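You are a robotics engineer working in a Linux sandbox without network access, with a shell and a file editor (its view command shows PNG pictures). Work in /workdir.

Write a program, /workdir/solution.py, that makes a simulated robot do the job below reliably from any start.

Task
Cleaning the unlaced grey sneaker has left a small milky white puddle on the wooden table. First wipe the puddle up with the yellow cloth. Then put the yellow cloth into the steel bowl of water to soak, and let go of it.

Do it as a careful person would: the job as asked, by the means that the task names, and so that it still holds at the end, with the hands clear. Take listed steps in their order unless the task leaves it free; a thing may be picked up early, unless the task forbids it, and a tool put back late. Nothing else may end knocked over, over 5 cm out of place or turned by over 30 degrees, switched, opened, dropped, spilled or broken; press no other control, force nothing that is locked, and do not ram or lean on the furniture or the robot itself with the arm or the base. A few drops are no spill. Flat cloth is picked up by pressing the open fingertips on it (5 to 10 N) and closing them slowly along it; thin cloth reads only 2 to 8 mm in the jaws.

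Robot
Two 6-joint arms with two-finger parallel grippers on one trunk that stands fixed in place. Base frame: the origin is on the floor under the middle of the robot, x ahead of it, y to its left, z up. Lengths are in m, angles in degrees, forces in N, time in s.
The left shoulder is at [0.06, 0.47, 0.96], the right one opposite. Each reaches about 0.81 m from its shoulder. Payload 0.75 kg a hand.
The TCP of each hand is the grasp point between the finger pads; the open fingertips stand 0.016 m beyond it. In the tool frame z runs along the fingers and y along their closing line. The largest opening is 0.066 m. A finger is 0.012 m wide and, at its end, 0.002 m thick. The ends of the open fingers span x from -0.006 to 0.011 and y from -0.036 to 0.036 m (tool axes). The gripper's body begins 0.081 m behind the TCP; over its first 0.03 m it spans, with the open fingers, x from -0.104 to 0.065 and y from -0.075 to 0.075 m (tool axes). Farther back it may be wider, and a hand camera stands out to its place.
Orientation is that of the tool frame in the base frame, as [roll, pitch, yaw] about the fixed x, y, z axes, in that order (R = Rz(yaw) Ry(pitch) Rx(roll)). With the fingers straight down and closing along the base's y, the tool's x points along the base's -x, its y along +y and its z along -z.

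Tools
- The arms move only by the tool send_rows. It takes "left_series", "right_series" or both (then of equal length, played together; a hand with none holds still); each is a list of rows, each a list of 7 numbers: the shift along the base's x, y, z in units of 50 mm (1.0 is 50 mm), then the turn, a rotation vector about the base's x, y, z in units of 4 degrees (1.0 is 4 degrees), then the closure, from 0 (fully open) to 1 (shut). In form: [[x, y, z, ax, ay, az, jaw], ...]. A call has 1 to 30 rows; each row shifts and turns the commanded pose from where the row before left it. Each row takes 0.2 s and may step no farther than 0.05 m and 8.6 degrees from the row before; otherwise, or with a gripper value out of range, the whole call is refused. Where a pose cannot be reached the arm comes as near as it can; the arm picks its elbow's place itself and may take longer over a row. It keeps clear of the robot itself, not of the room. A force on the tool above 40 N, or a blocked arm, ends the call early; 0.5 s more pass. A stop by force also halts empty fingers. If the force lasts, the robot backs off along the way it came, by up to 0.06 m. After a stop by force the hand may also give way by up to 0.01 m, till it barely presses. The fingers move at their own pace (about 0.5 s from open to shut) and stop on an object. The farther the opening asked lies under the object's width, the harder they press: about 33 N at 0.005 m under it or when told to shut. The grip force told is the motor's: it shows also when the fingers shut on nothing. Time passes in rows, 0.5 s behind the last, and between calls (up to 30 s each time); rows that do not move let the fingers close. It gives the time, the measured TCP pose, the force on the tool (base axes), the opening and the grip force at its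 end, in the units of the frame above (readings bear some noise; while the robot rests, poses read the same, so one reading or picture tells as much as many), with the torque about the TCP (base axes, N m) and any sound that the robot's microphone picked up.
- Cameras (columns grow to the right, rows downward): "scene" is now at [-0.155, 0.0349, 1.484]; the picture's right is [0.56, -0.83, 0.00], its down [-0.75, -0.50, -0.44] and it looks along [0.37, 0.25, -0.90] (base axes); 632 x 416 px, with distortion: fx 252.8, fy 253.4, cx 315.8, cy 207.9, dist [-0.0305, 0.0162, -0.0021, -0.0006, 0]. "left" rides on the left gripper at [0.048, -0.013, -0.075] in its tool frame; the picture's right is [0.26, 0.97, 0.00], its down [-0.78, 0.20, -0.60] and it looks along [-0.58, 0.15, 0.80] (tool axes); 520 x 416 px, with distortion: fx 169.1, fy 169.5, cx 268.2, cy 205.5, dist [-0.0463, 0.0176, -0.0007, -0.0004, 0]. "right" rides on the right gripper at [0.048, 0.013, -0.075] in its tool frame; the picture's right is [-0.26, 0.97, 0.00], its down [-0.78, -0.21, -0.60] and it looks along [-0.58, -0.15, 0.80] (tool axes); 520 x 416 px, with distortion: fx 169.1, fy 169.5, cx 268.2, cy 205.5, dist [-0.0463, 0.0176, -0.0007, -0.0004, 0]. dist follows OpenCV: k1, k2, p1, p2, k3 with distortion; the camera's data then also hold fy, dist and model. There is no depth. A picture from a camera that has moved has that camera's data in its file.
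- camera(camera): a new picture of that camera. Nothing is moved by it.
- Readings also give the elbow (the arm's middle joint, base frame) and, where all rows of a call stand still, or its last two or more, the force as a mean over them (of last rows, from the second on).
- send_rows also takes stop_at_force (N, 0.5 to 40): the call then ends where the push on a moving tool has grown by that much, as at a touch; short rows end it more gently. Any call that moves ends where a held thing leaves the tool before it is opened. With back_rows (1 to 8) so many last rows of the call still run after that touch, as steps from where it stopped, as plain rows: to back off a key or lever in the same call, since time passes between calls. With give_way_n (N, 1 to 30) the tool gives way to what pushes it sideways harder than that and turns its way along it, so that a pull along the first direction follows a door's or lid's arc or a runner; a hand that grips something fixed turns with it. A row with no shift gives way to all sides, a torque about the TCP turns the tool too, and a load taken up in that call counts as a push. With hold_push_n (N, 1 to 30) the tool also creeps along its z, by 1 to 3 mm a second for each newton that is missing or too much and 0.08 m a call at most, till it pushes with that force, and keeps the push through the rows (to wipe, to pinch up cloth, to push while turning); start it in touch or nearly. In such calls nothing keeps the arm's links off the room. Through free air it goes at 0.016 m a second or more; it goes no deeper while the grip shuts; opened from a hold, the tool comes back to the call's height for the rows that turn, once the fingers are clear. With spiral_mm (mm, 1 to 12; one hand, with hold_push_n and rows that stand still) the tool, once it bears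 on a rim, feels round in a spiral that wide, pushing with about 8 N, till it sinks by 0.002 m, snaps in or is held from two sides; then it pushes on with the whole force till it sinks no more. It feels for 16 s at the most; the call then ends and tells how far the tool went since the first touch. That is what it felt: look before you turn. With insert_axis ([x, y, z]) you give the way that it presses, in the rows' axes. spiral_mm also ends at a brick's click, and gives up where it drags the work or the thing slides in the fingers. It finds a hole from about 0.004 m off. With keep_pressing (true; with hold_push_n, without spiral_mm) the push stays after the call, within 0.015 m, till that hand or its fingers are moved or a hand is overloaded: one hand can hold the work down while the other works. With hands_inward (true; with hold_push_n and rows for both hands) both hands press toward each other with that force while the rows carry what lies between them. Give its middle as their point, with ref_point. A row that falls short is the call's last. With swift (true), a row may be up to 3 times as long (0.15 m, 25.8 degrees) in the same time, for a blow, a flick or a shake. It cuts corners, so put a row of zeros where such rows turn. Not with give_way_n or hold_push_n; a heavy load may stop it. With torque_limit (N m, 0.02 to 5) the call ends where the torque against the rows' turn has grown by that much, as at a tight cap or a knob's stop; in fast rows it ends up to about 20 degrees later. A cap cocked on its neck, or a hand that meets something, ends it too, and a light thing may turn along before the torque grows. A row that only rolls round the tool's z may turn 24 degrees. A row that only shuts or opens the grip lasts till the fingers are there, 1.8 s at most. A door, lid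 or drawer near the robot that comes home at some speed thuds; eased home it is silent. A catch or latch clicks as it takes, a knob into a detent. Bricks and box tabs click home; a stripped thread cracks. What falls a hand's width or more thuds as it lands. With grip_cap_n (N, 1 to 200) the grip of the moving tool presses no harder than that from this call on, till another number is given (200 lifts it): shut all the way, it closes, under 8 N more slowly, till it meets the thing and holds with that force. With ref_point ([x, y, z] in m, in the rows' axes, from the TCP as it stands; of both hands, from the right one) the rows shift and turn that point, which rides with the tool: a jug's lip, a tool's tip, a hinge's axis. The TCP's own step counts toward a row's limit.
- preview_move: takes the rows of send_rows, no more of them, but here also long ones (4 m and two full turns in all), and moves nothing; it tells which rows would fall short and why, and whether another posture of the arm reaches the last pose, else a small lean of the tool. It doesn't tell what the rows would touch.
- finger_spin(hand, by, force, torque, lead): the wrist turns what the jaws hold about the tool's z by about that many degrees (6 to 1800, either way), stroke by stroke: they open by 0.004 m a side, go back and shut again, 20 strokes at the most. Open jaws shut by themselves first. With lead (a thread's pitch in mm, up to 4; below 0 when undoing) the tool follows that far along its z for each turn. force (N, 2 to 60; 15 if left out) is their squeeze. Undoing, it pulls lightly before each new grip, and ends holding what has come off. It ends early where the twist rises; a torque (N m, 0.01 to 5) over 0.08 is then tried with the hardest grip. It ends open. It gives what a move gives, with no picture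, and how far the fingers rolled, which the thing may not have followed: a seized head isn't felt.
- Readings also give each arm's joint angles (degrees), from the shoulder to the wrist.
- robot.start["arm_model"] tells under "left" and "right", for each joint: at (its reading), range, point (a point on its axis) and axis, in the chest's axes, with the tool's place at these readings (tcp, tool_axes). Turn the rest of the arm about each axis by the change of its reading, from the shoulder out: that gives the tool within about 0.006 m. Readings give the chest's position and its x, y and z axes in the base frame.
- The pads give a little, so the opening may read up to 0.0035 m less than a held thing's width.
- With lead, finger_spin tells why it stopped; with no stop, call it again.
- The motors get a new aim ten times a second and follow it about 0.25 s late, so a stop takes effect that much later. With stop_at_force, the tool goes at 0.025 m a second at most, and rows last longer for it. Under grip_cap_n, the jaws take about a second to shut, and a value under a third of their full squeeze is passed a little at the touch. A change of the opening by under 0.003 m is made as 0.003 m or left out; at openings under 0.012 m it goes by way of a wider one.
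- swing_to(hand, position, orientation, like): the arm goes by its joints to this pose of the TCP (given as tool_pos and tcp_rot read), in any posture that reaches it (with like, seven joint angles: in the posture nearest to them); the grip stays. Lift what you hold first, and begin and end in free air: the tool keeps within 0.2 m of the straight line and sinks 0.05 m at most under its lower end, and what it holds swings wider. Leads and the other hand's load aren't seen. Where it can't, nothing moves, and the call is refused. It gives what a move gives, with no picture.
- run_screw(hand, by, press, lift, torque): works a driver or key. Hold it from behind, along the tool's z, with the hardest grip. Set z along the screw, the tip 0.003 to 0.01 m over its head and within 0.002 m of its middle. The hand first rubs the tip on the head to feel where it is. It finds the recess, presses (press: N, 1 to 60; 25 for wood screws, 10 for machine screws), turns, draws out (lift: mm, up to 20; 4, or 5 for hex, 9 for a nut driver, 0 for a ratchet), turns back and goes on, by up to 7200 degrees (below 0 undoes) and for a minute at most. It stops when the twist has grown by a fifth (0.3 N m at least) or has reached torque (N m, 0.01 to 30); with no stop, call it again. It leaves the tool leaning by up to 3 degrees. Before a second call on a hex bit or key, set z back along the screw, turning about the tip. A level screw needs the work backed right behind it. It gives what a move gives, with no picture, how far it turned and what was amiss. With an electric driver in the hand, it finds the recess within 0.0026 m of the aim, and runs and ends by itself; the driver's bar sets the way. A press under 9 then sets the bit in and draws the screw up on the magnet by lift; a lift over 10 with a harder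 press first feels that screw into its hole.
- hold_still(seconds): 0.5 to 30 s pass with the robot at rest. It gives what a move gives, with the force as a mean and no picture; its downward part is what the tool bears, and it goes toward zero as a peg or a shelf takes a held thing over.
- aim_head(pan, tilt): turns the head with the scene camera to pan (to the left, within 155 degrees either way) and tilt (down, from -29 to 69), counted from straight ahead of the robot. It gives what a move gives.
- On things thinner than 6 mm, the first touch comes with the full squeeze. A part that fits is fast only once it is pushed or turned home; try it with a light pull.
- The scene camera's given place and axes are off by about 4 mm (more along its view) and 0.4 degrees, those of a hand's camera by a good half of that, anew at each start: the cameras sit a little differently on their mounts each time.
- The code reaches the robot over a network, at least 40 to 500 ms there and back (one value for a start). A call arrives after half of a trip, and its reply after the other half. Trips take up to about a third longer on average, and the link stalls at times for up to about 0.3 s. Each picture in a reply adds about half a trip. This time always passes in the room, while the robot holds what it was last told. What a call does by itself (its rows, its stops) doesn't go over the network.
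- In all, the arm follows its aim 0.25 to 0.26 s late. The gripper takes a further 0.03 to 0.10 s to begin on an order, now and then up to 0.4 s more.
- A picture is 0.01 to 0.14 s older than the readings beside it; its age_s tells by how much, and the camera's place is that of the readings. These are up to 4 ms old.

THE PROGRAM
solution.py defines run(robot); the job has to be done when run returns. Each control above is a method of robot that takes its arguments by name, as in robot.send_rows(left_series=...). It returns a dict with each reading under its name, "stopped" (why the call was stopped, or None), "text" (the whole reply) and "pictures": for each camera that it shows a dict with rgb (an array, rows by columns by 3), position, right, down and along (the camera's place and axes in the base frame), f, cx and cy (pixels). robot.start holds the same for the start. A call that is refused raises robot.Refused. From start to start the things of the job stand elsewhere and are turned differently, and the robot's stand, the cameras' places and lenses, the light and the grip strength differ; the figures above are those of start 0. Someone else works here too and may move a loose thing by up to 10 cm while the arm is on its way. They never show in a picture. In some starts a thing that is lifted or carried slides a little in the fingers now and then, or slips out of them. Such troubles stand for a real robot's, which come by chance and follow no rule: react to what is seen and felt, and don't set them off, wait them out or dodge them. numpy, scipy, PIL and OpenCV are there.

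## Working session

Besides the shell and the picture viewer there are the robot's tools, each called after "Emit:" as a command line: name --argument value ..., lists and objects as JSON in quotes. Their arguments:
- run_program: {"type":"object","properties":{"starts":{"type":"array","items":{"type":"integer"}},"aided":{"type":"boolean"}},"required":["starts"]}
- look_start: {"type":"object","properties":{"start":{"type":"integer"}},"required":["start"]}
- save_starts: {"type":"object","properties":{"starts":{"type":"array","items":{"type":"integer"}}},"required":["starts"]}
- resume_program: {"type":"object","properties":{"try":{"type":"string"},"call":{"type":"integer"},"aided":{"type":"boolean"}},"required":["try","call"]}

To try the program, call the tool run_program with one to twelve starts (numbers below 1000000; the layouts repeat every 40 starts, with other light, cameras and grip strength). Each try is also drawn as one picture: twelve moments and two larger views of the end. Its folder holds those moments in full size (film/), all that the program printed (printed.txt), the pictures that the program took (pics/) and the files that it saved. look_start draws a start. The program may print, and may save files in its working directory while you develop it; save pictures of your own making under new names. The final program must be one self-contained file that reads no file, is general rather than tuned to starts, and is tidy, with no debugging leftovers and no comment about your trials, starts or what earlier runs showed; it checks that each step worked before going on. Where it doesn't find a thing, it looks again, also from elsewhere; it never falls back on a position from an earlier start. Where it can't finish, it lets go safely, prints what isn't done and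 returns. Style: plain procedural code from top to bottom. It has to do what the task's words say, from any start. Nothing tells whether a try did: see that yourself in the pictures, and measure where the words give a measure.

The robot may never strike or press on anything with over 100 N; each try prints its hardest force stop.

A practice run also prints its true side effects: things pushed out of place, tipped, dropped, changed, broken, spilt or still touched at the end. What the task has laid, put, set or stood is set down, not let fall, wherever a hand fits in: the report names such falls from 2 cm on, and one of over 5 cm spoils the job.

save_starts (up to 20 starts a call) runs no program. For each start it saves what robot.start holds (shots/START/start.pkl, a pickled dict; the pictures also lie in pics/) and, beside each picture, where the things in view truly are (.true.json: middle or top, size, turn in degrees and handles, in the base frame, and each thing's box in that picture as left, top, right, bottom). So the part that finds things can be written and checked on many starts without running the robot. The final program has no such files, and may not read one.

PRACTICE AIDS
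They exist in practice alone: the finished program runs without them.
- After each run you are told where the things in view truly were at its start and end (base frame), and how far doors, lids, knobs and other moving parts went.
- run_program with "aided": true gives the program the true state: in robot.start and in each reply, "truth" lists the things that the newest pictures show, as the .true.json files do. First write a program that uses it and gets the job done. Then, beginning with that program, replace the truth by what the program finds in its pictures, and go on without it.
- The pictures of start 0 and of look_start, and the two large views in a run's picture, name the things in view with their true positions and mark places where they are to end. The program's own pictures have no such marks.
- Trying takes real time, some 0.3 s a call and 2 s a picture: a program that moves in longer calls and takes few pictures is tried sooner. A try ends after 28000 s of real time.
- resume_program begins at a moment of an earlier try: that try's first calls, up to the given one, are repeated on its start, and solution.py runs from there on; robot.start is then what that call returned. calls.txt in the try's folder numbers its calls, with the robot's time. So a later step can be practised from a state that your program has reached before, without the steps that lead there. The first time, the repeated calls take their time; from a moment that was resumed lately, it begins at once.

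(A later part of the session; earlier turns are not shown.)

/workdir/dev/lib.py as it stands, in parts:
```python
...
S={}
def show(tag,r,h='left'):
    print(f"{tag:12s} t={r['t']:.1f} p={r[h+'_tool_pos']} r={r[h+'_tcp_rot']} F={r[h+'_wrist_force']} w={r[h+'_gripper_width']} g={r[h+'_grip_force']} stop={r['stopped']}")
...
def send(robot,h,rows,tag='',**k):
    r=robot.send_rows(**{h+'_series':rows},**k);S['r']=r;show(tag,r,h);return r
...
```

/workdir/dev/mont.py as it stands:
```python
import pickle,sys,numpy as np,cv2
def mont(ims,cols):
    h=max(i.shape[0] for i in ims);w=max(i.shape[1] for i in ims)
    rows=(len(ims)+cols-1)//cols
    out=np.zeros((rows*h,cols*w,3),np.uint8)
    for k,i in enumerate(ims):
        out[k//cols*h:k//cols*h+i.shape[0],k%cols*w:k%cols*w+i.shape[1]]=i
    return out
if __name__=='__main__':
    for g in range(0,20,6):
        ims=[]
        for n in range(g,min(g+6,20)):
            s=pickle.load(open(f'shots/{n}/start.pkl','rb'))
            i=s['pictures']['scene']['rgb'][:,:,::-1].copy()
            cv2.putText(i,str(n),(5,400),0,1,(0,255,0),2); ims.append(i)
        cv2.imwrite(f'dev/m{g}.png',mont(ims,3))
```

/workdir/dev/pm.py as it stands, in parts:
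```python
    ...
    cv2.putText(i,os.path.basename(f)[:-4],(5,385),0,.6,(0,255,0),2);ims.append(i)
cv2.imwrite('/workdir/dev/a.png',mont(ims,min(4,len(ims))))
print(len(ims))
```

View /workdir/dev/b.png

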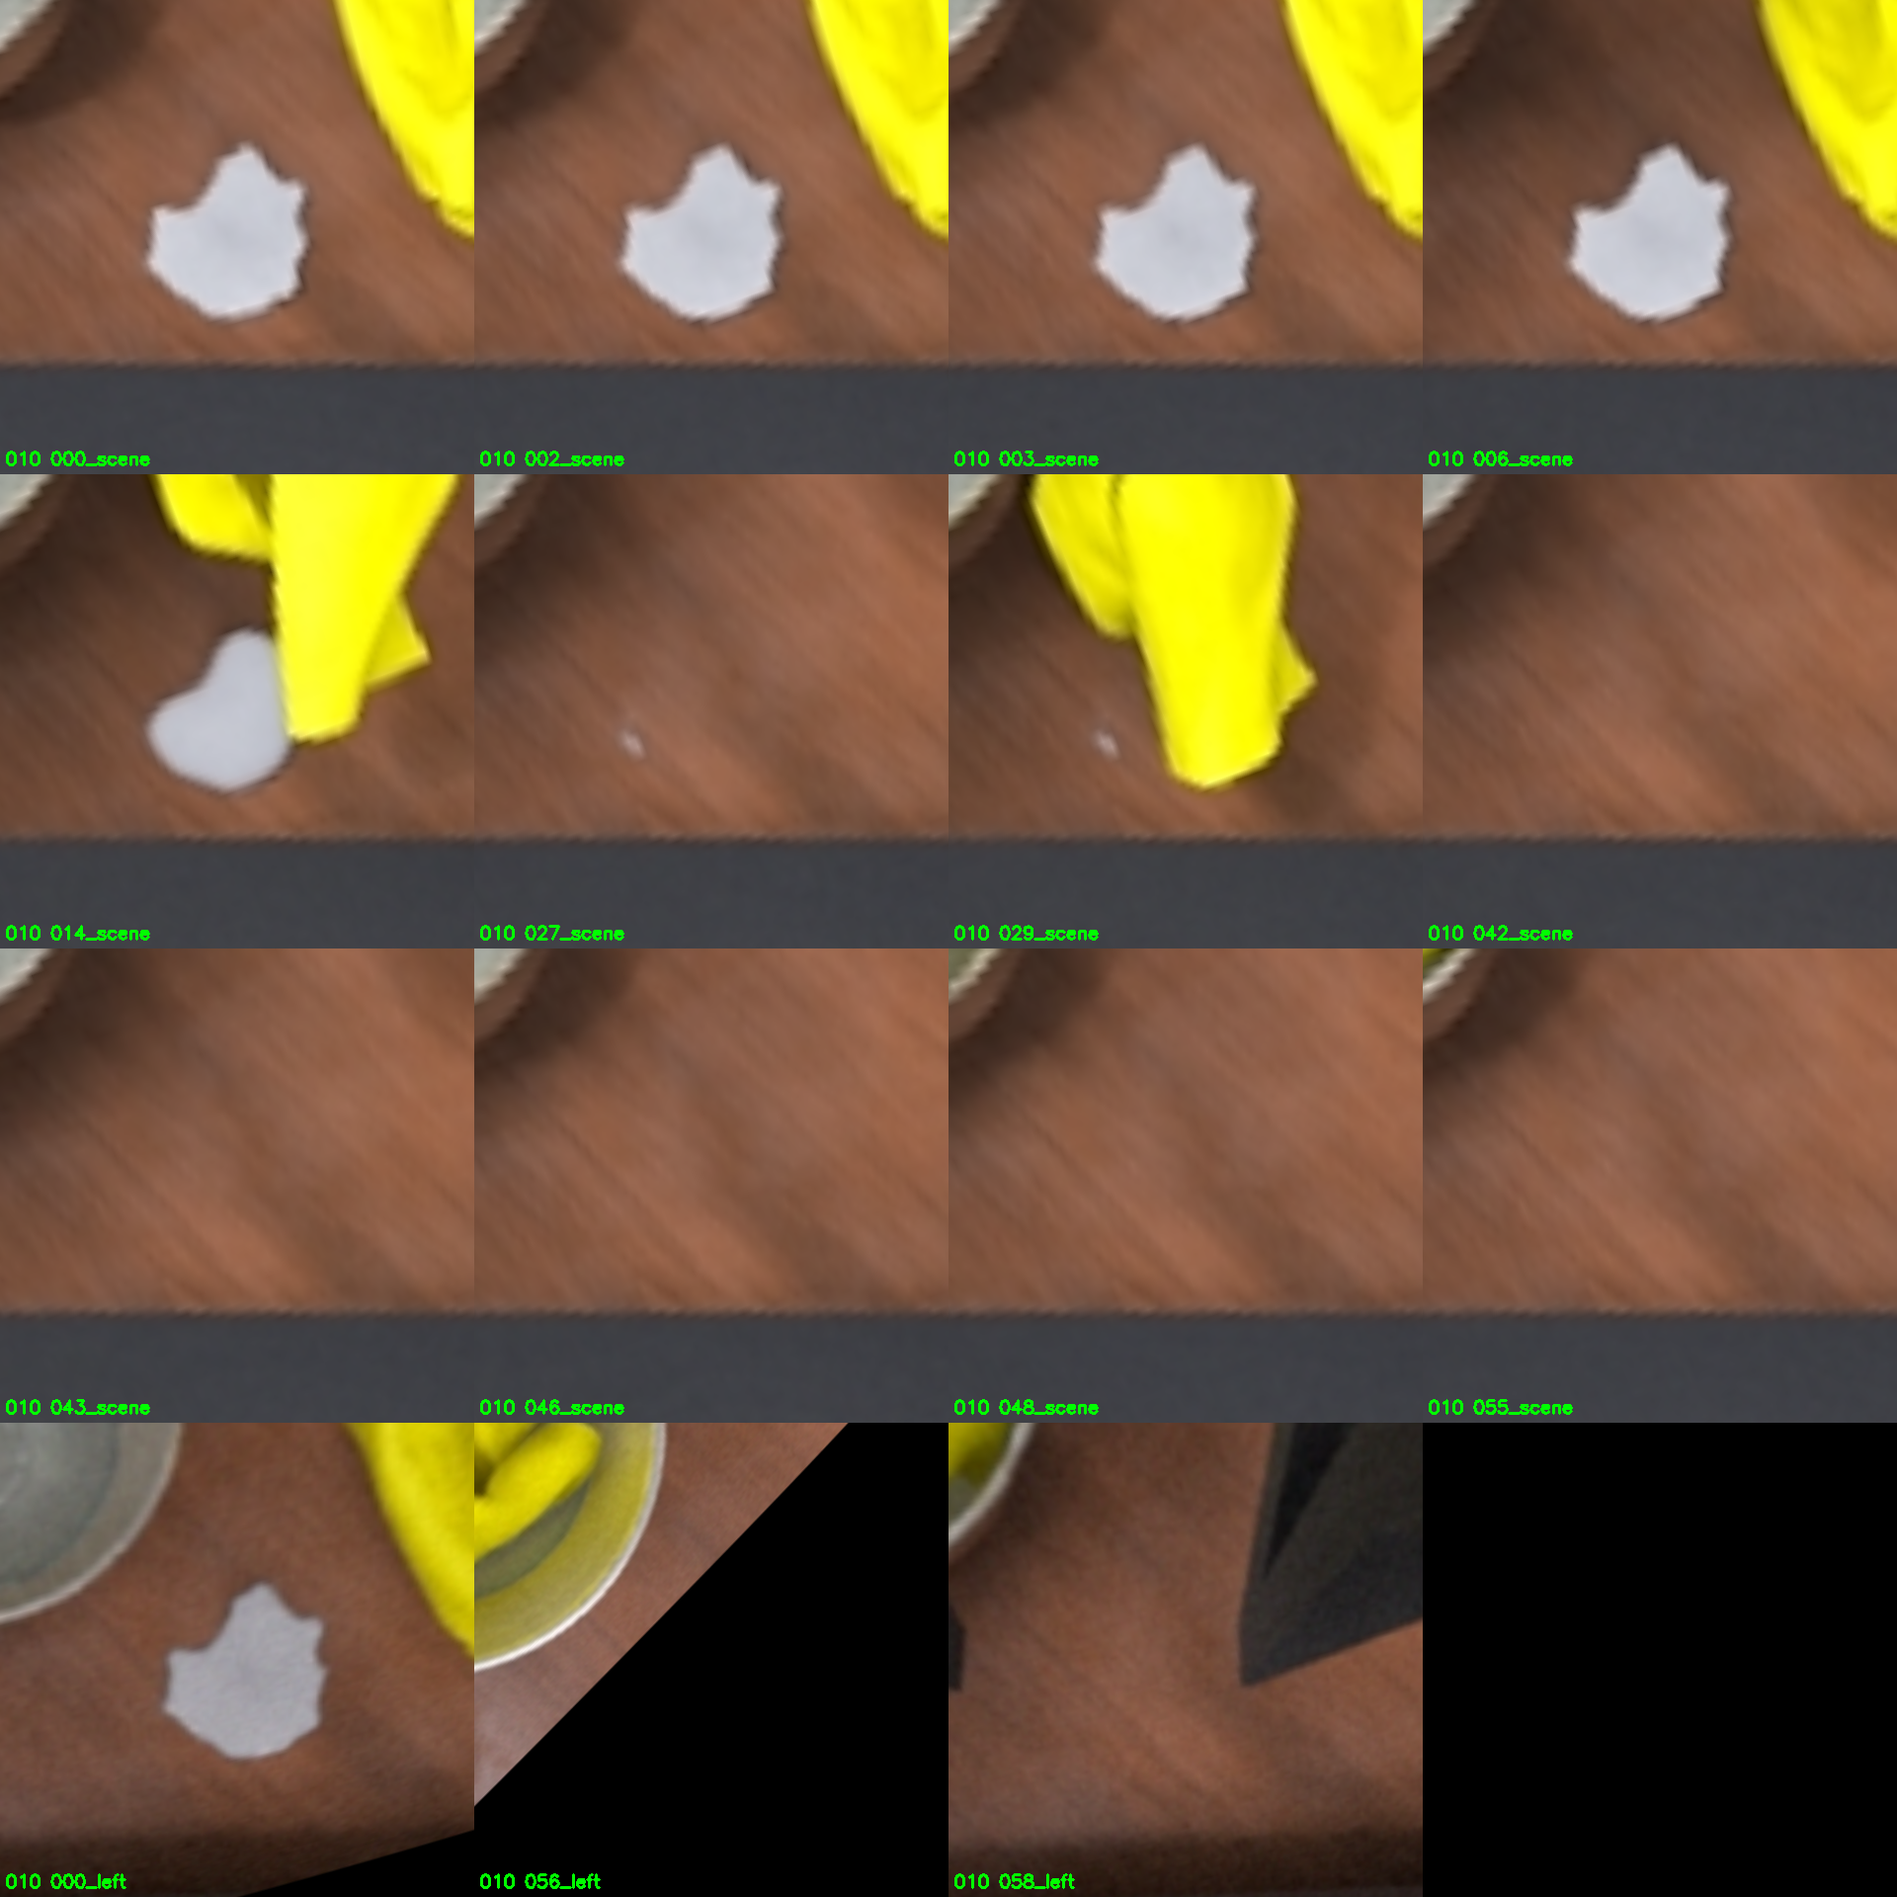

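```bash
cd /workdir && cat > dev/last.py <<'E'
import sys,glob,os
sys.path.insert(0,'/workdir/dev')
from geo import *
from mont import mont
k=int(sys.argv[1]); ims=[]
for d in sys.argv[2:]:
    f=sorted(glob.glob(d+'/pics/*left.png'))[k]
    im=cv2.imread(f); cv2.putText(im,os.path.basename(d),(5,405),0,.7,(0,255,0),2); ims.append(im)
cv2.imwrite('/workdir/dev/a.png',mont(ims,4))
E
python dev/last.py -1 runs/010_start*
```

```text
(no output)
```

View /workdir/dev/a.png

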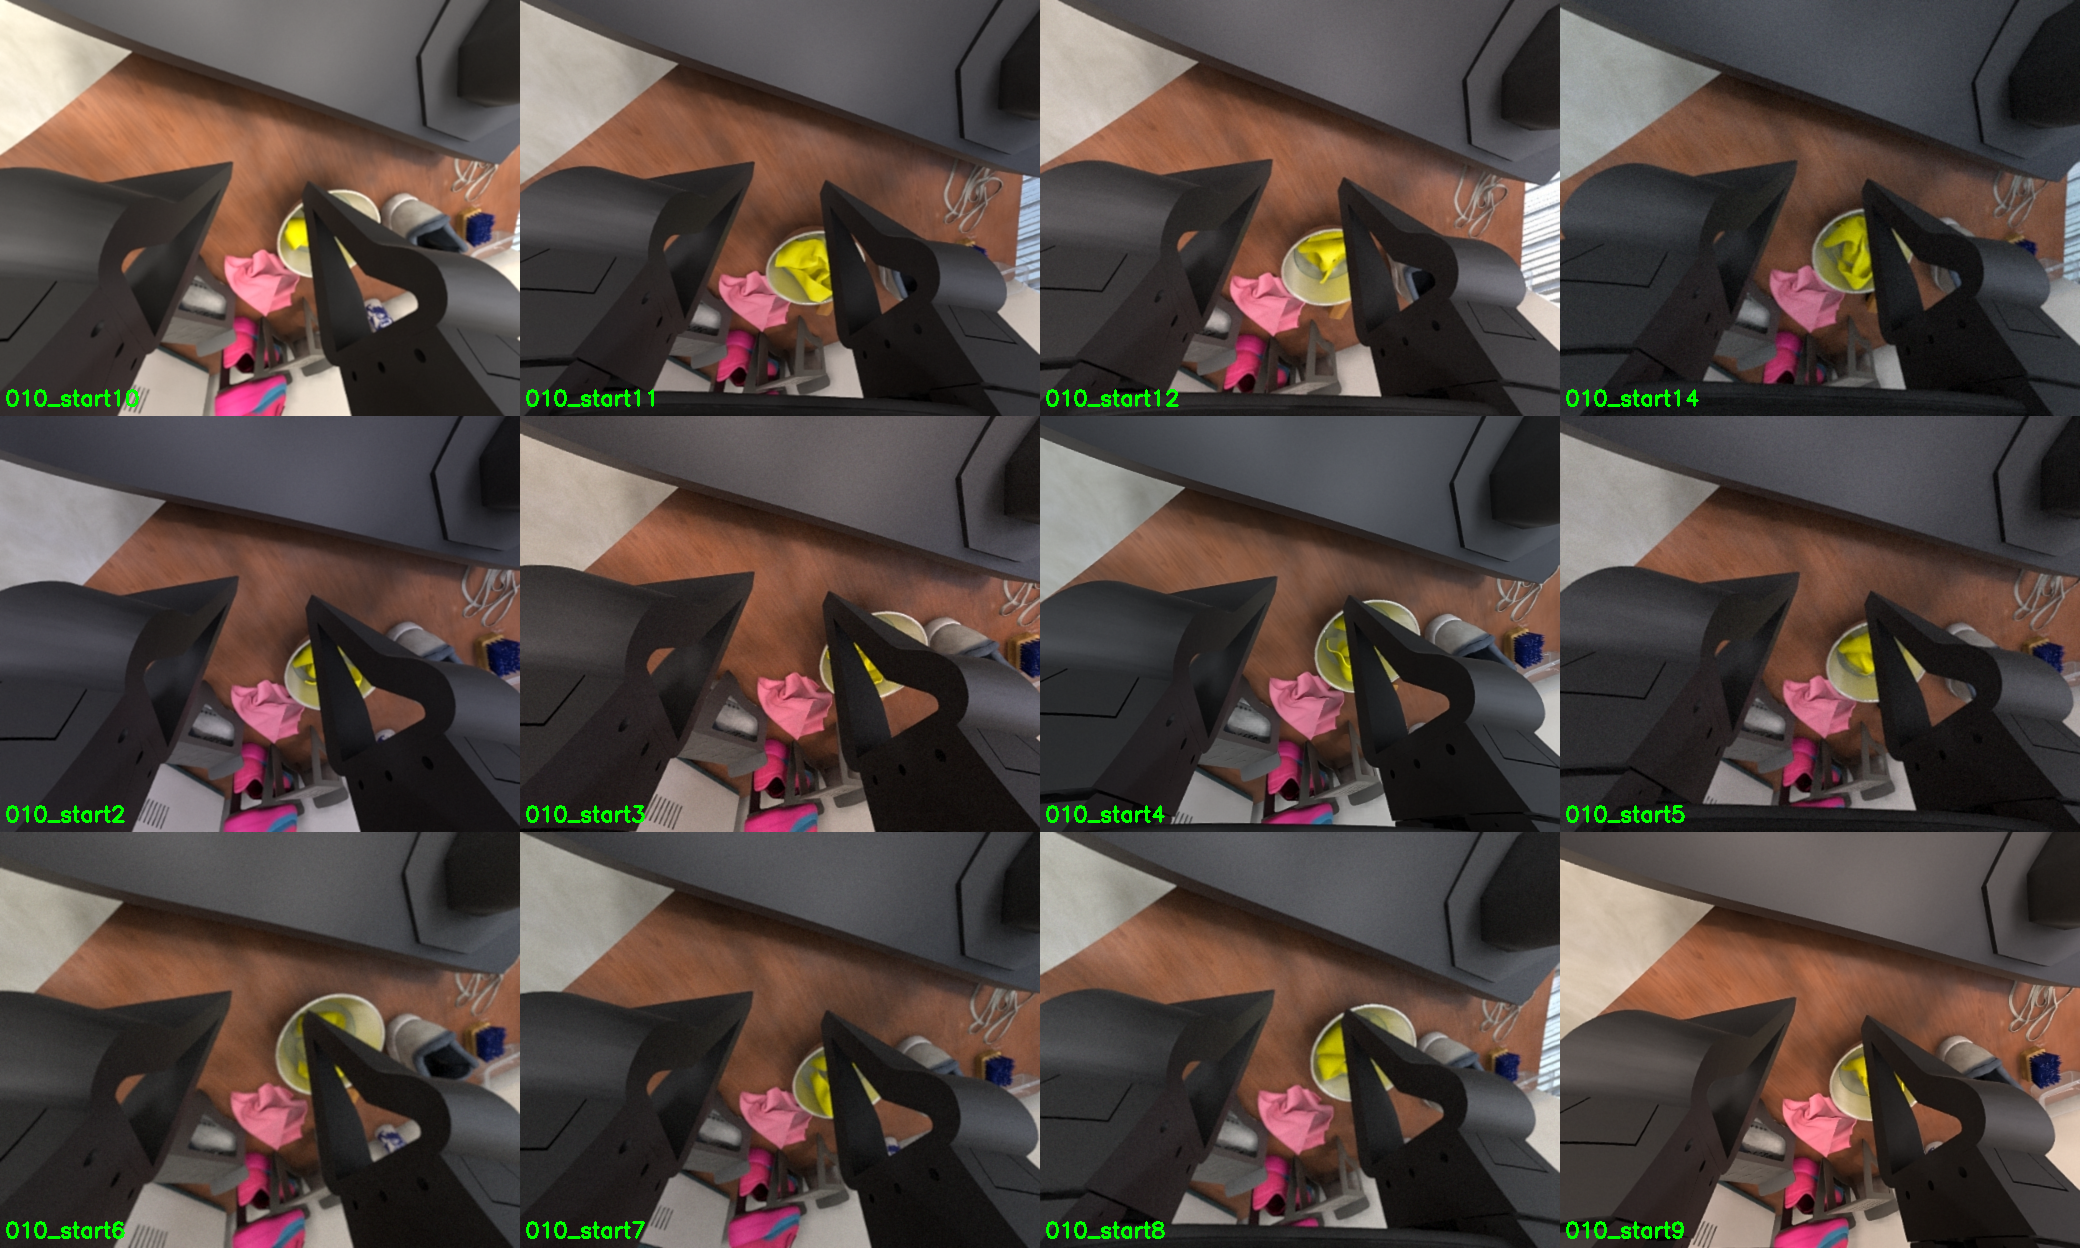

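```bash
cd /workdir && python dev/last.py -2 runs/010_start* && python - <<'E'
import cv2
i=cv2.imread('/workdir/dev/a.png'); cv2.imwrite('/workdir/dev/a.png',cv2.resize(i,None,fx=.85,fy=.85,interpolation=cv2.INTER_AREA))
E
grep -h "set_jaw<pick\|^[0-9]* pick_up_cloth t" runs/010_start*/printed.txt | cut -c1-170; cat dev/lib.py
```

```text
10 set_jaw<pick_up_cloth t=20.8 p=[0.3427, 0.0779, 0.7682] r=[-179.7, 0.8, 126.0] F=[0.4, -1.8, 10.3] w=0.0064 g=14.6 j5=52.2  
11 pick_up_cloth t=26.8 p=[0.3427, 0.0779, 0.7682] r=[-179.7, 0.9, 126.0] F=[0.2, -1.2, 10.0] w=0.0064 g=14.8 j5=52.2  
10 set_jaw<pick_up_cloth t=20.0 p=[0.4337, 0.015, 0.7711] r=[-179.8, 13.6, 129.3] F=[-1.4, 0.8, 11.1] w=0.0065 g=9.8 j5=50.2  
11 pick_up_cloth t=21.1 p=[0.4337, 0.0151, 0.7713] r=[-179.8, 13.5, 129.3] F=[-12.5, 13.4, 9.5] w=0.0055 g=28.0 j5=50.4  
10 set_jaw<pick_up_cloth t=20.1 p=[0.4162, 0.0044, 0.7692] r=[180.0, 13.4, 127.1] F=[-2.8, 3.4, 9.3] w=0.005 g=9.0 j5=49.8  
11 pick_up_cloth t=26.9 p=[0.4165, 0.0039, 0.7699] r=[180.0, 13.4, 127.1] F=[-0.2, 0.4, 0.6] w=0.005 g=9.1 j5=49.9  
10 set_jaw<pick_up_cloth t=20.7 p=[0.3824, 0.0381, 0.7687] r=[179.7, 1.1, 126.4] F=[0.8, -0.4, 10.5] w=0.007 g=7.5 j5=61.7  
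11 pick_up_cloth t=22.8 p=[0.3826, 0.038, 0.7691] r=[179.7, 1.1, 126.4] F=[0.1, 0.8, 1.3] w=0.0061 g=16.9 j5=61.7  
9 set_jaw<pick_up_cloth t=20.7 p=[0.3844, 0.0361, 0.7687] r=[-180.0, 0.5, 126.8] F=[-5.4, 4.7, 10.1] w=0.0069 g=11.4 j5=63.3  
10 pick_up_cloth t=27.0 p=[0.3844, 0.0361, 0.7687] r=[-180.0, 0.4, 126.8] F=[-3.2, 2.7, 10.4] w=0.0069 g=10.9 j5=63.3  
10 set_jaw<pick_up_cloth t=20.8 p=[0.3497, 0.0795, 0.7686] r=[-179.9, 0.3, 126.8] F=[-4.1, 4.1, 9.9] w=0.0068 g=7.2 j5=53.5  
11 pick_up_cloth t=22.8 p=[0.3498, 0.0794, 0.7688] r=[-179.9, 0.4, 126.8] F=[6.2, -9.1, 1.7] w=0.0061 g=19.7 j5=53.4  
10 set_jaw<pick_up_cloth t=21.7 p=[0.3513, 0.0794, 0.768] r=[-179.8, 0.7, 126.7] F=[-6.4, 4.7, 11.6] w=0.0074 g=8.2 j5=53.0  
11 pick_up_cloth t=23.9 p=[0.3514, 0.0793, 0.7683] r=[-179.8, 0.8, 126.7] F=[6.7, -8.2, 0.7] w=0.0064 g=15.7 j5=53.0  
9 set_jaw<pick_up_cloth t=12.6 p=[0.3859, 0.0533, 0.7721] r=[179.2, 0.5, 127.2] F=[2.3, 1.6, 9.0] w=0.0043 g=25.2 j5=61.0  
9 set_jaw<pick_up_cloth t=19.1 p=[0.35, 0.0793, 0.769] r=[-179.9, 0.7, 126.2] F=[-0.6, -2.0, 11.2] w=0.0067 g=11.8 j5=52.9  
10 pick_up_cloth t=25.2 p=[0.3501, 0.0793, 0.769] r=[-179.8, 0.8, 126.2] F=[-0.6, -1.8, 12.2] w=0.0067 g=12.2 j5=52.9  
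10 set_jaw<pick_up_cloth t=21.1 p=[0.394, 0.0472, 0.7681] r=[180.0, 1.3, 128.2] F=[3.6, -6.7, 10.8] w=0.0068 g=9.6 j5=61.2  
11 pick_up_cloth t=22.4 p=[0.3939, 0.0473, 0.7682] r=[-180.0, 1.2, 128.2] F=[-8.2, 8.6, 8.0] w=0.0059 g=24.4 j5=61.3  
9 set_jaw<pick_up_cloth t=13.8 p=[0.3558, 0.0777, 0.7692] r=[-179.8, 0.9, 126.6] F=[-0.4, -1.6, 9.6] w=0.0053 g=33.3 j5=53.4  
9 set_jaw<pick_up_cloth t=17.9 p=[0.3963, 0.0472, 0.7688] r=[-179.9, 1.0, 128.2] F=[-9.0, 8.6, 9.4] w=0.0062 g=5.9 j5=62.0  
10 pick_up_cloth t=23.9 p=[0.3965, 0.0472, 0.7687] r=[-179.9, 1.0, 128.2] F=[-6.5, 6.0, 9.5] w=0.0062 g=5.4 j5=62.0  
import numpy as np, cv2, time
from scipy.spatial.transform import Rotation as Rot
DOWN = Rot.from_euler('xyz',[180,0,180],degrees=True)
S={}
def show(tag,r,h='left'):
    print(f"{tag:12s} t={r['t']:.1f} p={r[h+'_tool_pos']} r={r[h+'_tcp_rot']} F={r[h+'_wrist_force']} w={r[h+'_gripper_width']} g={r[h+'_grip_force']} stop={r['stopped']}")
def rows_for(dp,dr,jaw,step=0.04,n=None):
    n=n or int(max(1,np.ceil(np.linalg.norm(dp)/step),np.ceil(np.linalg.norm(dr)/7)))
    return [[*(np.asarray(dp)/n/0.05).tolist(),*(np.asarray(dr)/n/4).tolist(),jaw]]*n
def delta(h,pos,rot):
    r=S['r'];dp=np.asarray(pos,float)-r[h+'_tool_pos']
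    dr=(rot*Rot.from_euler('xyz',r[h+'_tcp_rot'],degrees=True).inv()).as_rotvec(degrees=True) if rot is not None else np.zeros(3)
    return dp,dr
def send(robot,h,rows,tag='',**k):
    r=robot.send_rows(**{h+'_series':rows},**k);S['r']=r;show(tag,r,h);return r
def move(robot,h,pos,rot,jaw,step=0.04,tag='',**k):
    dp,dr=delta(h,pos,rot)
    print('   aim',np.round(pos,4))
    return send(robot,h,rows_for(dp,dr,jaw,step),tag,**k)
def truth(r,names=('microfibre cloth','steel bowl')):
    t=r.get('truth')
    if t is None: return
    if isinstance(t,dict): t=t.get('things',t)
    for x in t:
        if x['name'] in names: print('     TRUE',{k:v for k,v in x.items() if k!='box'})
```

View /workdir/dev/a.png

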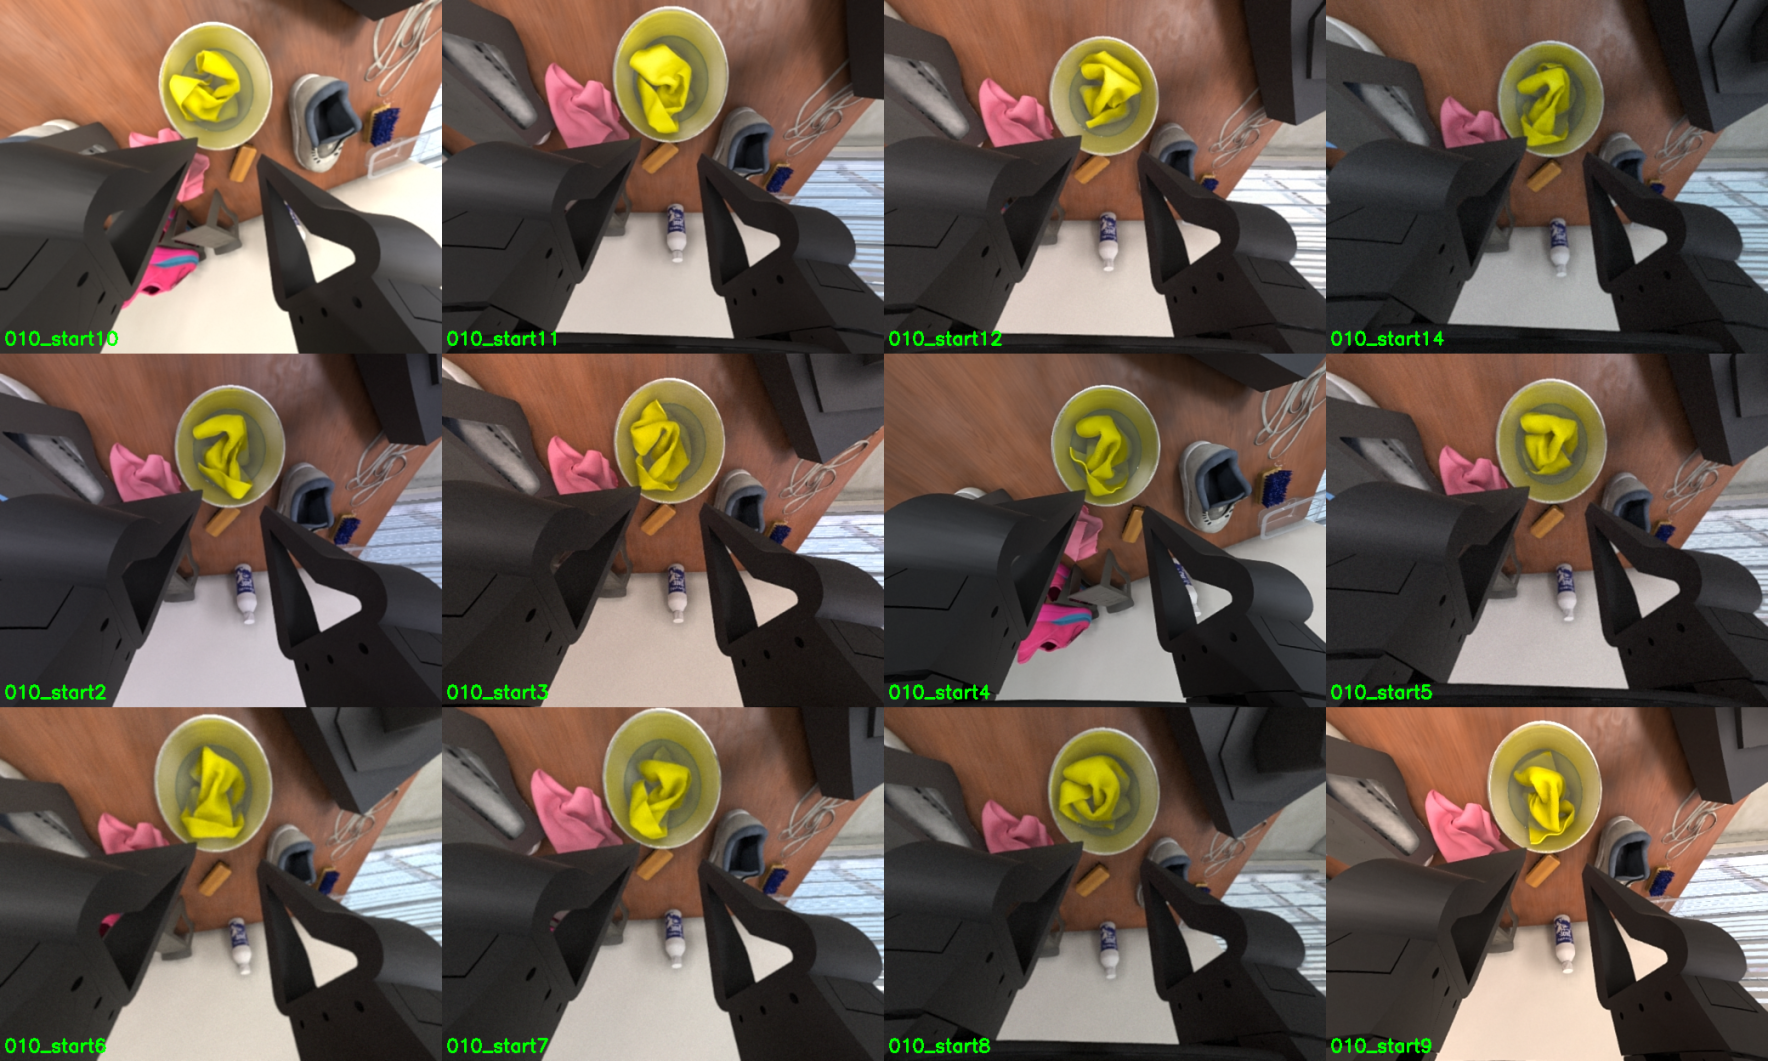

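```bash
cd /workdir && grep "t=" runs/010_start9/printed.txt | cut -c1-150 | head -24; head -14 runs/010_start9/calls.txt | cut -c1-200
cat dev/lib.py > solution.py; cat >> solution.py <<'E'
def run(robot):
    S['r']=robot.start; show('start',S['r'])
    Z=[0]*6
    r=send(robot,'left',[Z+[1]]*3,'cap30',hold_push_n=5,grip_cap_n=30); print(r['text'][-300:])
    send(robot,'left',[[0,0,.5,0,0,0,1]]*4,'lift')
    r=send(robot,'left',[Z+[1]]*3,'cap200',grip_cap_n=200)
E
```

```text
4 move<pick_up_cloth t=4.6 p=[0.394, 0.0596, 0.9375] r=[-179.9, 5.8, 129.2] F=[-13.5, 17.8, -5.0] w=0.0659 g=0.1 j5=75.8  
5 move<pick_up_cloth t=6.0 p=[0.3958, 0.0549, 0.8388] r=[180.0, 0.1, 128.5] F=[-8.0, 11.4, 2.8] w=0.0659 g=0.0 j5=70.9  
7 move<pick_up_cloth t=7.8 p=[0.3978, 0.0503, 0.7806] r=[180.0, 0.8, 128.3] F=[2.2, -2.5, 5.3] w=0.0659 g=0.1 j5=63.4  
8 press_down<pick_up_cloth t=9.8 p=[0.3983, 0.0496, 0.7694] r=[180.0, 1.0, 128.3] F=[-12.1, 15.8, 12.4] w=0.0659 g=0.1 j5=62.0  
9 set_jaw<pick_up_cloth t=17.9 p=[0.3963, 0.0472, 0.7688] r=[-179.9, 1.0, 128.2] F=[-9.0, 8.6, 9.4] w=0.0062 g=5.9 j5=62.0  
10 pick_up_cloth t=23.9 p=[0.3965, 0.0472, 0.7687] r=[-179.9, 1.0, 128.2] F=[-6.5, 6.0, 9.5] w=0.0062 g=5.4 j5=62.0  
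11 move<rise<pick_up_cloth t=26.1 p=[0.3961, 0.0515, 0.9269] r=[179.9, 5.7, 128.6] F=[-1.1, 2.1, -8.8] w=0.0049 g=20.9 j5=75.5  
12 move<wipe_puddle t=29.3 p=[0.3215, 0.1403, 0.9557] r=[178.0, 3.1, -150.8] F=[10.9, -14.0, -0.7] w=0.0046 g=20.6 j5=76.4  
14 move<wipe_puddle t=31.5 p=[0.3045, 0.1716, 0.8425] r=[-178.3, 0.4, -149.9] F=[2.5, -2.8, 6.2] w=0.0046 g=21.3 j5=49.6  
15 move<wipe_puddle t=33.3 p=[0.2909, 0.1973, 0.7816] r=[-179.7, -0.3, -149.9] F=[3.2, -4.1, 7.1] w=0.0046 g=21.0 j5=38.6  
16 press_down<wipe_puddle t=35.3 p=[0.2912, 0.197, 0.7787] r=[-179.6, -0.2, -149.7] F=[1.1, -2.2, 9.5] w=0.0046 g=21.8 j5=38.0  
17 wipe_puddle t=42.0 p=[0.2799, 0.2288, 0.7694] r=[-178.9, 0.2, -149.1] F=[14.0, -6.0, 11.4] w=0.0046 g=20.8 j5=31.8  
18 wipe_puddle t=48.6 p=[0.2687, 0.1713, 0.7695] r=[179.9, -0.1, -149.7] F=[-9.4, 14.2, 13.1] w=0.0046 g=20.9 j5=37.9  
19 wipe_puddle t=55.2 p=[0.2926, 0.1943, 0.7696] r=[-179.4, -0.1, -149.8] F=[7.1, -13.1, 6.7] w=0.0046 g=21.3 j5=36.5  
20 move<wipe_puddle t=57.2 p=[0.3049, 0.1697, 0.9199] r=[177.1, -0.5, -149.7] F=[-0.2, 2.5, -9.3] w=0.0046 g=20.4 j5=69.3  
21 move<check_table t=58.8 p=[0.3778, 0.164, 1.041] r=[-178.5, 0.2, -149.7] F=[-13.9, 12.2, -8.7] w=0.0046 g=20.4 j5=89.8  
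24 move<rise<put_cloth_in_bowl t=60.4 p=[0.379, 0.1633, 1.077] r=[-179.7, -0.2, -149.9] F=[-15.4, 14.7, -12.2] w=0.0046 g=21.0 j5=98.9  
25 move<put_cloth_in_bowl t=63.0 p=[0.4144, 0.3463, 1.0688] r=[179.2, -1.0, -149.5] F=[17.7, -5.7, 7.5] w=0.0046 g=21.4 j5=93.8  
26 move<put_cloth_in_bowl t=63.8 p=[0.4102, 0.3499, 1.0557] r=[179.8, -0.1, -149.8] F=[15.7, -6.0, 5.4] w=0.0046 g=20.9 j5=89.9  
28 move<put_cloth_in_bowl t=66.8 p=[0.4066, 0.3513, 0.91] r=[-178.7, 1.4, -149.8] F=[3.3, -1.8, 6.2] w=0.0046 g=21.1 j5=60.0  
30 put_cloth_in_bowl t=73.7 p=[0.4055, 0.3531, 0.8353] r=[-179.2, 0.9, -149.7] F=[8.8, -3.2, 0.8] w=0.0046 g=20.9 j5=47.3  
31 move<put_cloth_in_bowl t=74.9 p=[0.4065, 0.3521, 0.8125] r=[-179.9, 0.0, -149.8] F=[-11.7, 4.6, 3.7] w=0.0046 g=21.2 j5=44.9  
32 set_jaw<put_cloth_in_bowl t=81.3 p=[0.408, 0.3514, 0.8122] r=[-179.9, 0.3, -149.7] F=[-9.6, 4.3, 2.5] w=0.0427 g=0.0 j5=44.7  
33 move<rise<put_cloth_in_bowl t=83.9 p=[0.4098, 0.3504, 1.0351] r=[178.8, -0.9, -149.7] F=[-0.5, -0.4, -10.0] w=0.0427 g=0.1 j5=87.4  
1 1.3 s aim_head
2 1.4 s camera
3 1.7 s camera
4 4.6 s send_rows
5 6.0 s send_rows
6 6.1 s camera
7 7.8 s send_rows
8 9.8 s send_rows
9 17.9 s send_rows
10 23.9 s send_rows
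11 26.1 s send_rows
12 29.3 s send_rows
13 29.4 s camera
14 31.5 s send_rows
```

```bash
cd /workdir && for d in runs/010_start* runs/007_start*; do echo $d $(grep -h "move<rise<pick\|move<check_table" $d/printed.txt | grep -o "w=[0-9.]* g=[0-9.]*" | tr '\n' '|'); done
```

```text
runs/010_start10 w=0.0062 g=14.1|w=0.006 g=13.8|
runs/010_start11 w=0.0055 g=28.0|w=0.0053 g=27.5|
runs/010_start12 w=0.0048 g=9.3|w=0.0048 g=7.5|
runs/010_start14 w=0.0058 g=16.8|w=0.0058 g=15.7|
runs/010_start2 w=0.0066 g=10.7|w=0.0065 g=9.6|
runs/010_start3 w=0.0061 g=19.6|w=0.0057 g=19.1|
runs/010_start4 w=0.0062 g=14.8|w=0.0061 g=15.0|
runs/010_start5 w=0.0042 g=25.3|w=0.0035 g=25.0|w=0.0035 g=25.1|
runs/010_start6 w=0.0063 g=11.1|w=0.0063 g=11.6|
runs/010_start7 w=0.0056 g=23.7|w=0.0056 g=24.0|
runs/010_start8 w=0.0053 g=33.1|w=0.005 g=33.3|
runs/010_start9 w=0.0049 g=20.9|w=0.0046 g=20.4|
runs/007_start1 w=0.0056 g=33.0|w=0.0054 g=32.4|
runs/007_start13 w=0.0069 g=6.6|w=0.0069 g=5.6|
runs/007_start17 w=0.0068 g=4.5|w=0.0048 g=32.9|
```

Emit:
resume_program --try "010_start9" --call 8 --aided true

```text
start 9: the program ran to its end; ended at 19 s after 3 calls; force stops 0; side effects: yellow cloth is still touched; picture: runs/011_start9/film.png
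truly, at the start (base frame, m): microfibre cloth middle [0.388, 0.047, 0.768], its own corners [[0.248, 0.012, 0.753], [0.348, 0.005, 0.778], [0.493, 0.097, 0.764], [0.365, 0.119, 0.752]], 45% lying open; steel bowl middle [0.403, 0.341, 0.793], turned -46.0 degrees; horsehair brush middle [0.543, 0.444, 0.771], turned 1.0 degrees; unlaced sneaker middle [0.41, 0.594, 0.814], turned 45.0 degrees; bottle cap middle [0.686, 0.659, 0.931], turned -57.0 degrees; microfibre cloth middle [0.613, 0.264, 0.762], its own corners [[0.603, 0.178, 0.757], [0.578, 0.317, 0.768], [0.679, 0.362, 0.752], [0.534, 0.31, 0.768]], 44% lying open; shoe cleaner bottle middle [0.686, 0.659, 0.844], turned -57.0 degrees; shoe stacker middle [0.789, 0.426, 0.824], turned -44.0 degrees; wooden block brush middle [0.343, 0.757, 0.772], turned 43.0 degrees; shoelace middle [0.183, 0.656, 0.752]
truly, at the end (base frame, m): microfibre cloth middle [0.391, 0.053, 0.794], its own corners [[0.269, 0.047, 0.757], [0.358, 0.026, 0.799], [0.487, 0.077, 0.752], [0.367, 0.13, 0.753]], 36% lying open; steel bowl middle [0.403, 0.341, 0.793], turned -46.0 degrees; laced sneaker middle [0.654, 0.098, 0.805], turned 51.0 degrees; shoe stacker middle [0.662, 0.104, 0.824], turned -47.0 degrees; microfibre cloth middle [0.613, 0.264, 0.762], its own corners [[0.603, 0.178, 0.757], [0.578, 0.317, 0.768], [0.679, 0.362, 0.752], [0.534, 0.31, 0.768]], 44% lying open; tin lid middle [0.753, -0.074, 0.767], turned -35.0 degrees; polish tin middle [0.753, -0.074, 0.759], turned -35.0 degrees; horsehair brush middle [0.543, 0.444, 0.771], turned 1.0 degrees; foam polishing pad middle [0.806, 0.007, 0.764]
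start        t=9.8 p=[0.3985, 0.0496, 0.7692] r=[180.0, 1.0, 128.3] F=[-11.6, 14.6, 12.4] w=0.0659 g=0.0 stop=None
cap30        t=15.8 p=[0.3963, 0.0474, 0.7685] r=[-179.8, 1.0, 128.3] F=[-8.2, 8.0, 9.7] w=0.0078 g=2.6 stop=None
ght_joint angles: [-0.1, -3.9, 0.0, 99.1, -0.1, 85.3, -0.2]
right_elbow: [0.0991, -0.4698, 1.2629]
left joints allow a turn about the tool's z of: [170.0, -170.0]
chest position: [-0.0001, -0.0, 0.96]
chest axes: [[1.0, 0.0, 0.0002], [0.0, 1.0, 0.0], [-0.0002, 0.0, 1.0]]
head pan, tilt: [20.1, 52.0]
lift         t=17.3 p=[0.3929, 0.0546, 0.8362] r=[-179.9, -2.1, 128.4] F=[-1.4, 1.4, -8.5] w=0.0049 g=21.1 stop=None
cap200       t=18.5 p=[0.3933, 0.0546, 0.8372] r=[-179.9, -2.1, 128.4] F=[-1.1, 2.5, -7.9] w=0.0049 g=20.9 stop=None
```

```bash
cd /workdir && sed -n 8,16p runs/010_start12/calls.txt; grep -n "^1[0-3] " runs/010_start12/printed.txt | cut -c1-150
cat dev/lib.py > solution.py; cat >> solution.py <<'E'
def run(robot):
    S['r']=robot.start; show('start',S['r'])
    Z=[0]*6
    send(robot,'left',[Z+[1]]*3,'plain')
    send(robot,'left',[Z+[1]]*3,'cap25',grip_cap_n=25)
    send(robot,'left',[Z+[1]]*3,'cap200',grip_cap_n=200)
    send(robot,'left',[Z+[0.98]]*2,'.98')
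    send(robot,'left',[Z+[1]]*2,'1')
    send(robot,'left',[Z+[0.94]]*2,'.94')
    send(robot,'left',[Z+[1]]*2,'1')
    send(robot,'left',[Z+[0.92]]*2,'.92')
    send(robot,'left',[Z+[1]]*2,'1')
E
```

```text
8 10.1 s send_rows
9 12.1 s send_rows
10 20.1 s send_rows
11 26.9 s send_rows
12 29.2 s send_rows
13 32.6 s send_rows
14 32.7 s camera
15 34.8 s send_rows
16 36.4 s send_rows
24:10 set_jaw<pick_up_cloth t=20.1 p=[0.4162, 0.0044, 0.7692] r=[180.0, 13.4, 127.1] F=[-2.8, 3.4, 9.3] w=0.005 g=9.0 j5=49.8  
25:11 pick_up_cloth t=26.9 p=[0.4165, 0.0039, 0.7699] r=[180.0, 13.4, 127.1] F=[-0.2, 0.4, 0.6] w=0.005 g=9.1 j5=49.9  
26:12 move<rise<pick_up_cloth t=29.2 p=[0.4143, 0.0073, 0.9246] r=[179.9, 17.4, 127.0] F=[-1.4, 1.2, -9.6] w=0.0048 g=9.3 j5=63.1  
29:13 move<wipe_puddle t=32.6 p=[0.3411, 0.0995, 0.9546] r=[177.8, 3.5, -150.9] F=[11.3, -16.4, -0.5] w=0.0048 g=8.3 j5=81.0  
```

Emit:
resume_program --try "010_start12" --call 12 --aided true

```text
start 12: the program ran to its end; ended at 39 s after 9 calls; force stops 0; side effects: none; picture: runs/012_start12/film.png
truly, at the start (base frame, m): microfibre cloth middle [0.423, 0.011, 0.768], its own corners [[0.283, -0.023, 0.753], [0.383, -0.03, 0.778], [0.528, 0.062, 0.764], [0.4, 0.084, 0.752]], 45% lying open; steel bowl middle [0.437, 0.317, 0.793], turned -48.0 degrees; shoe stacker middle [0.697, 0.068, 0.824], turned -47.0 degrees; laced sneaker middle [0.69, 0.063, 0.805], turned 51.0 degrees
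truly, at the end (base frame, m): microfibre cloth middle [0.408, -0.014, 0.77], its own corners [[0.378, 0.023, 0.752], [0.412, -0.172, 0.756], [0.469, 0.035, 0.752], [0.367, 0.082, 0.754]], 47% lying open; steel bowl middle [0.437, 0.317, 0.793], turned -48.0 degrees; shoe stacker middle [0.697, 0.068, 0.824], turned -47.0 degrees; laced sneaker middle [0.69, 0.063, 0.805], turned 51.0 degrees; microfibre cloth middle [0.648, 0.229, 0.762], its own corners [[0.638, 0.142, 0.757], [0.613, 0.281, 0.768], [0.715, 0.327, 0.752], [0.569, 0.274, 0.768]], 44% lying open; tin lid middle [0.788, -0.11, 0.767], turned -35.0 degrees; polish tin middle [0.788, -0.11, 0.759], turned -35.0 degrees
start        t=29.2 p=[0.4143, 0.0072, 0.9247] r=[179.9, 17.4, 127.0] F=[-0.9, 1.0, -8.4] w=0.0048 g=8.7 stop=None
plain        t=30.4 p=[0.4145, 0.0073, 0.9252] r=[179.9, 17.5, 127.0] F=[3.3, -2.9, -6.3] w=0.0048 g=9.0 stop=None
cap25        t=31.6 p=[0.4145, 0.0066, 0.9276] r=[179.9, 17.8, 127.0] F=[10.5, -13.2, -2.1] w=0.0041 g=33.0 stop=None
cap200       t=32.8 p=[0.4146, 0.0065, 0.928] r=[179.9, 17.9, 127.0] F=[9.3, -11.8, -1.8] w=0.0041 g=33.2 stop=None
.98          t=33.8 p=[0.415, 0.0066, 0.9285] r=[179.9, 17.9, 127.0] F=[2.3, -1.9, -5.4] w=0.0046 g=18.0 stop=None
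1            t=34.8 p=[0.415, 0.0065, 0.9289] r=[179.9, 18.0, 127.0] F=[5.2, -6.1, -4.0] w=0.0041 g=33.1 stop=None
.94          t=35.8 p=[0.4149, 0.0064, 0.9293] r=[179.9, 18.0, 127.0] F=[4.7, -5.7, -4.1] w=0.0041 g=0.1 stop=None
1            t=36.8 p=[0.4151, 0.0061, 0.9297] r=[179.9, 18.2, 127.0] F=[12.0, -14.4, -0.3] w=0.0 g=26.4 stop=None
.92          t=38.0 p=[0.4153, 0.0067, 0.9299] r=[179.7, 18.1, 126.9] F=[-1.8, 2.3, -5.9] w=0.006 g=0.1 stop=None
1            t=39.1 p=[0.4154, 0.0066, 0.9303] r=[179.7, 18.1, 126.9] F=[7.5, -7.7, -2.0] w=0.0 g=25.8 stop=None
```

```bash
cd /workdir && cat dev/lib.py > solution.py; cat >> solution.py <<'E'
def run(robot):
    S['r']=robot.start; show('start',S['r'])
    Z=[0]*6
    send(robot,'left',[[0,0,.3,0,0,0,1]]*3,'lift')
    send(robot,'left',[Z+[1]]*2,'cap25',grip_cap_n=25)
    send(robot,'left',[[0,0,.5,0,0,0,1]]*3,'lift',grip_cap_n=200)
E
```

```text
(no output)
```

Emit:
resume_program --try "010_start2" --call 9 --aided true

```text
start 2: the program ran to its end; ended at 25 s after 3 calls; force stops 0; side effects: yellow cloth is still touched; picture: runs/013_start2/film.png
truly, at the start (base frame, m): microfibre cloth middle [0.388, 0.047, 0.768], its own corners [[0.248, 0.012, 0.753], [0.348, 0.005, 0.778], [0.493, 0.097, 0.764], [0.365, 0.119, 0.752]], 45% lying open; steel bowl middle [0.408, 0.356, 0.793], turned -46.0 degrees; unlaced sneaker middle [0.41, 0.594, 0.814], turned 45.0 degrees; horsehair brush middle [0.543, 0.444, 0.771], turned 1.0 degrees; shoelace middle [0.183, 0.656, 0.752]
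truly, at the end (base frame, m): microfibre cloth middle [0.374, 0.042, 0.81], its own corners [[0.307, 0.052, 0.752], [0.338, 0.033, 0.808], [0.478, 0.037, 0.752], [0.317, 0.077, 0.768]], 28% lying open; steel bowl middle [0.408, 0.356, 0.793], turned -46.0 degrees; shoe stacker middle [0.662, 0.104, 0.824], turned -47.0 degrees; laced sneaker middle [0.654, 0.098, 0.805], turned 51.0 degrees; microfibre cloth middle [0.613, 0.264, 0.762], its own corners [[0.603, 0.178, 0.757], [0.578, 0.317, 0.768], [0.679, 0.362, 0.752], [0.534, 0.31, 0.768]], 44% lying open; tin lid middle [0.753, -0.074, 0.767], turned -35.0 degrees; polish tin middle [0.753, -0.074, 0.759], turned -35.0 degrees; foam polishing pad middle [0.806, 0.007, 0.764]; horsehair brush middle [0.543, 0.444, 0.771], turned 1.0 degrees
start        t=20.7 p=[0.3842, 0.0361, 0.7685] r=[180.0, 0.5, 126.8] F=[-4.0, 4.5, 10.0] w=0.0069 g=11.7 stop=None
lift         t=22.2 p=[0.3771, 0.0462, 0.7782] r=[180.0, -3.4, 126.8] F=[-1.2, 0.9, -8.6] w=0.0068 g=10.7 stop=None
cap25        t=23.6 p=[0.3779, 0.0455, 0.7806] r=[180.0, -3.2, 126.8] F=[6.6, -9.2, -7.3] w=0.0059 g=24.2 stop=None
lift         t=25.2 p=[0.3811, 0.0435, 0.8538] r=[-180.0, -3.2, 126.9] F=[-0.1, 0.3, -8.1] w=0.0059 g=24.0 stop=None
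```

Emit:
resume_program --try "010_start6" --call 9 --aided true

```text
start 6: the program ran to its end; ended at 23 s after 3 calls; force stops 0; side effects: yellow cloth is still touched; picture: runs/014_start6/film.png
truly, at the start (base frame, m): microfibre cloth middle [0.352, 0.082, 0.768], its own corners [[0.213, 0.048, 0.753], [0.313, 0.041, 0.778], [0.458, 0.132, 0.764], [0.329, 0.154, 0.752]], 45% lying open; steel bowl middle [0.339, 0.357, 0.793], turned 137.0 degrees; horsehair brush middle [0.508, 0.479, 0.771], turned 1.0 degrees; unlaced sneaker middle [0.375, 0.63, 0.814], turned 45.0 degrees; microfibre cloth middle [0.578, 0.299, 0.762], its own corners [[0.567, 0.213, 0.757], [0.542, 0.352, 0.768], [0.644, 0.398, 0.752], [0.498, 0.345, 0.768]], 44% lying open
truly, at the end (base frame, m): microfibre cloth middle [0.351, 0.089, 0.809], its own corners [[0.264, 0.091, 0.756], [0.311, 0.056, 0.813], [0.431, 0.103, 0.752], [0.302, 0.152, 0.755]], 28% lying open; steel bowl middle [0.339, 0.357, 0.793], turned 137.0 degrees; shoe stacker middle [0.626, 0.139, 0.824], turned -47.0 degrees; laced sneaker middle [0.619, 0.133, 0.805], turned 51.0 degrees; microfibre cloth middle [0.578, 0.299, 0.762], its own corners [[0.567, 0.213, 0.757], [0.542, 0.352, 0.768], [0.644, 0.398, 0.752], [0.498, 0.345, 0.768]], 44% lying open; tin lid middle [0.718, -0.039, 0.767], turned -35.0 degrees; polish tin middle [0.718, -0.039, 0.759], turned -35.0 degrees; horsehair brush middle [0.508, 0.479, 0.771], turned 1.0 degrees; foam polishing pad middle [0.771, 0.042, 0.764]
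start        t=19.1 p=[0.3499, 0.0795, 0.769] r=[-179.9, 0.7, 126.2] F=[-0.4, -1.7, 11.6] w=0.0067 g=11.5 stop=None
lift         t=20.4 p=[0.3435, 0.0893, 0.7847] r=[-179.8, -2.6, 126.3] F=[-1.5, 1.9, -9.2] w=0.0063 g=11.8 stop=None
cap25        t=21.6 p=[0.3436, 0.0888, 0.7855] r=[-179.8, -2.5, 126.3] F=[-0.7, 0.5, -9.0] w=0.0063 g=11.6 stop=None
lift         t=23.0 p=[0.3457, 0.0871, 0.8605] r=[-179.8, -2.5, 126.3] F=[-0.6, 1.4, -9.5] w=0.0063 g=11.5 stop=None
```

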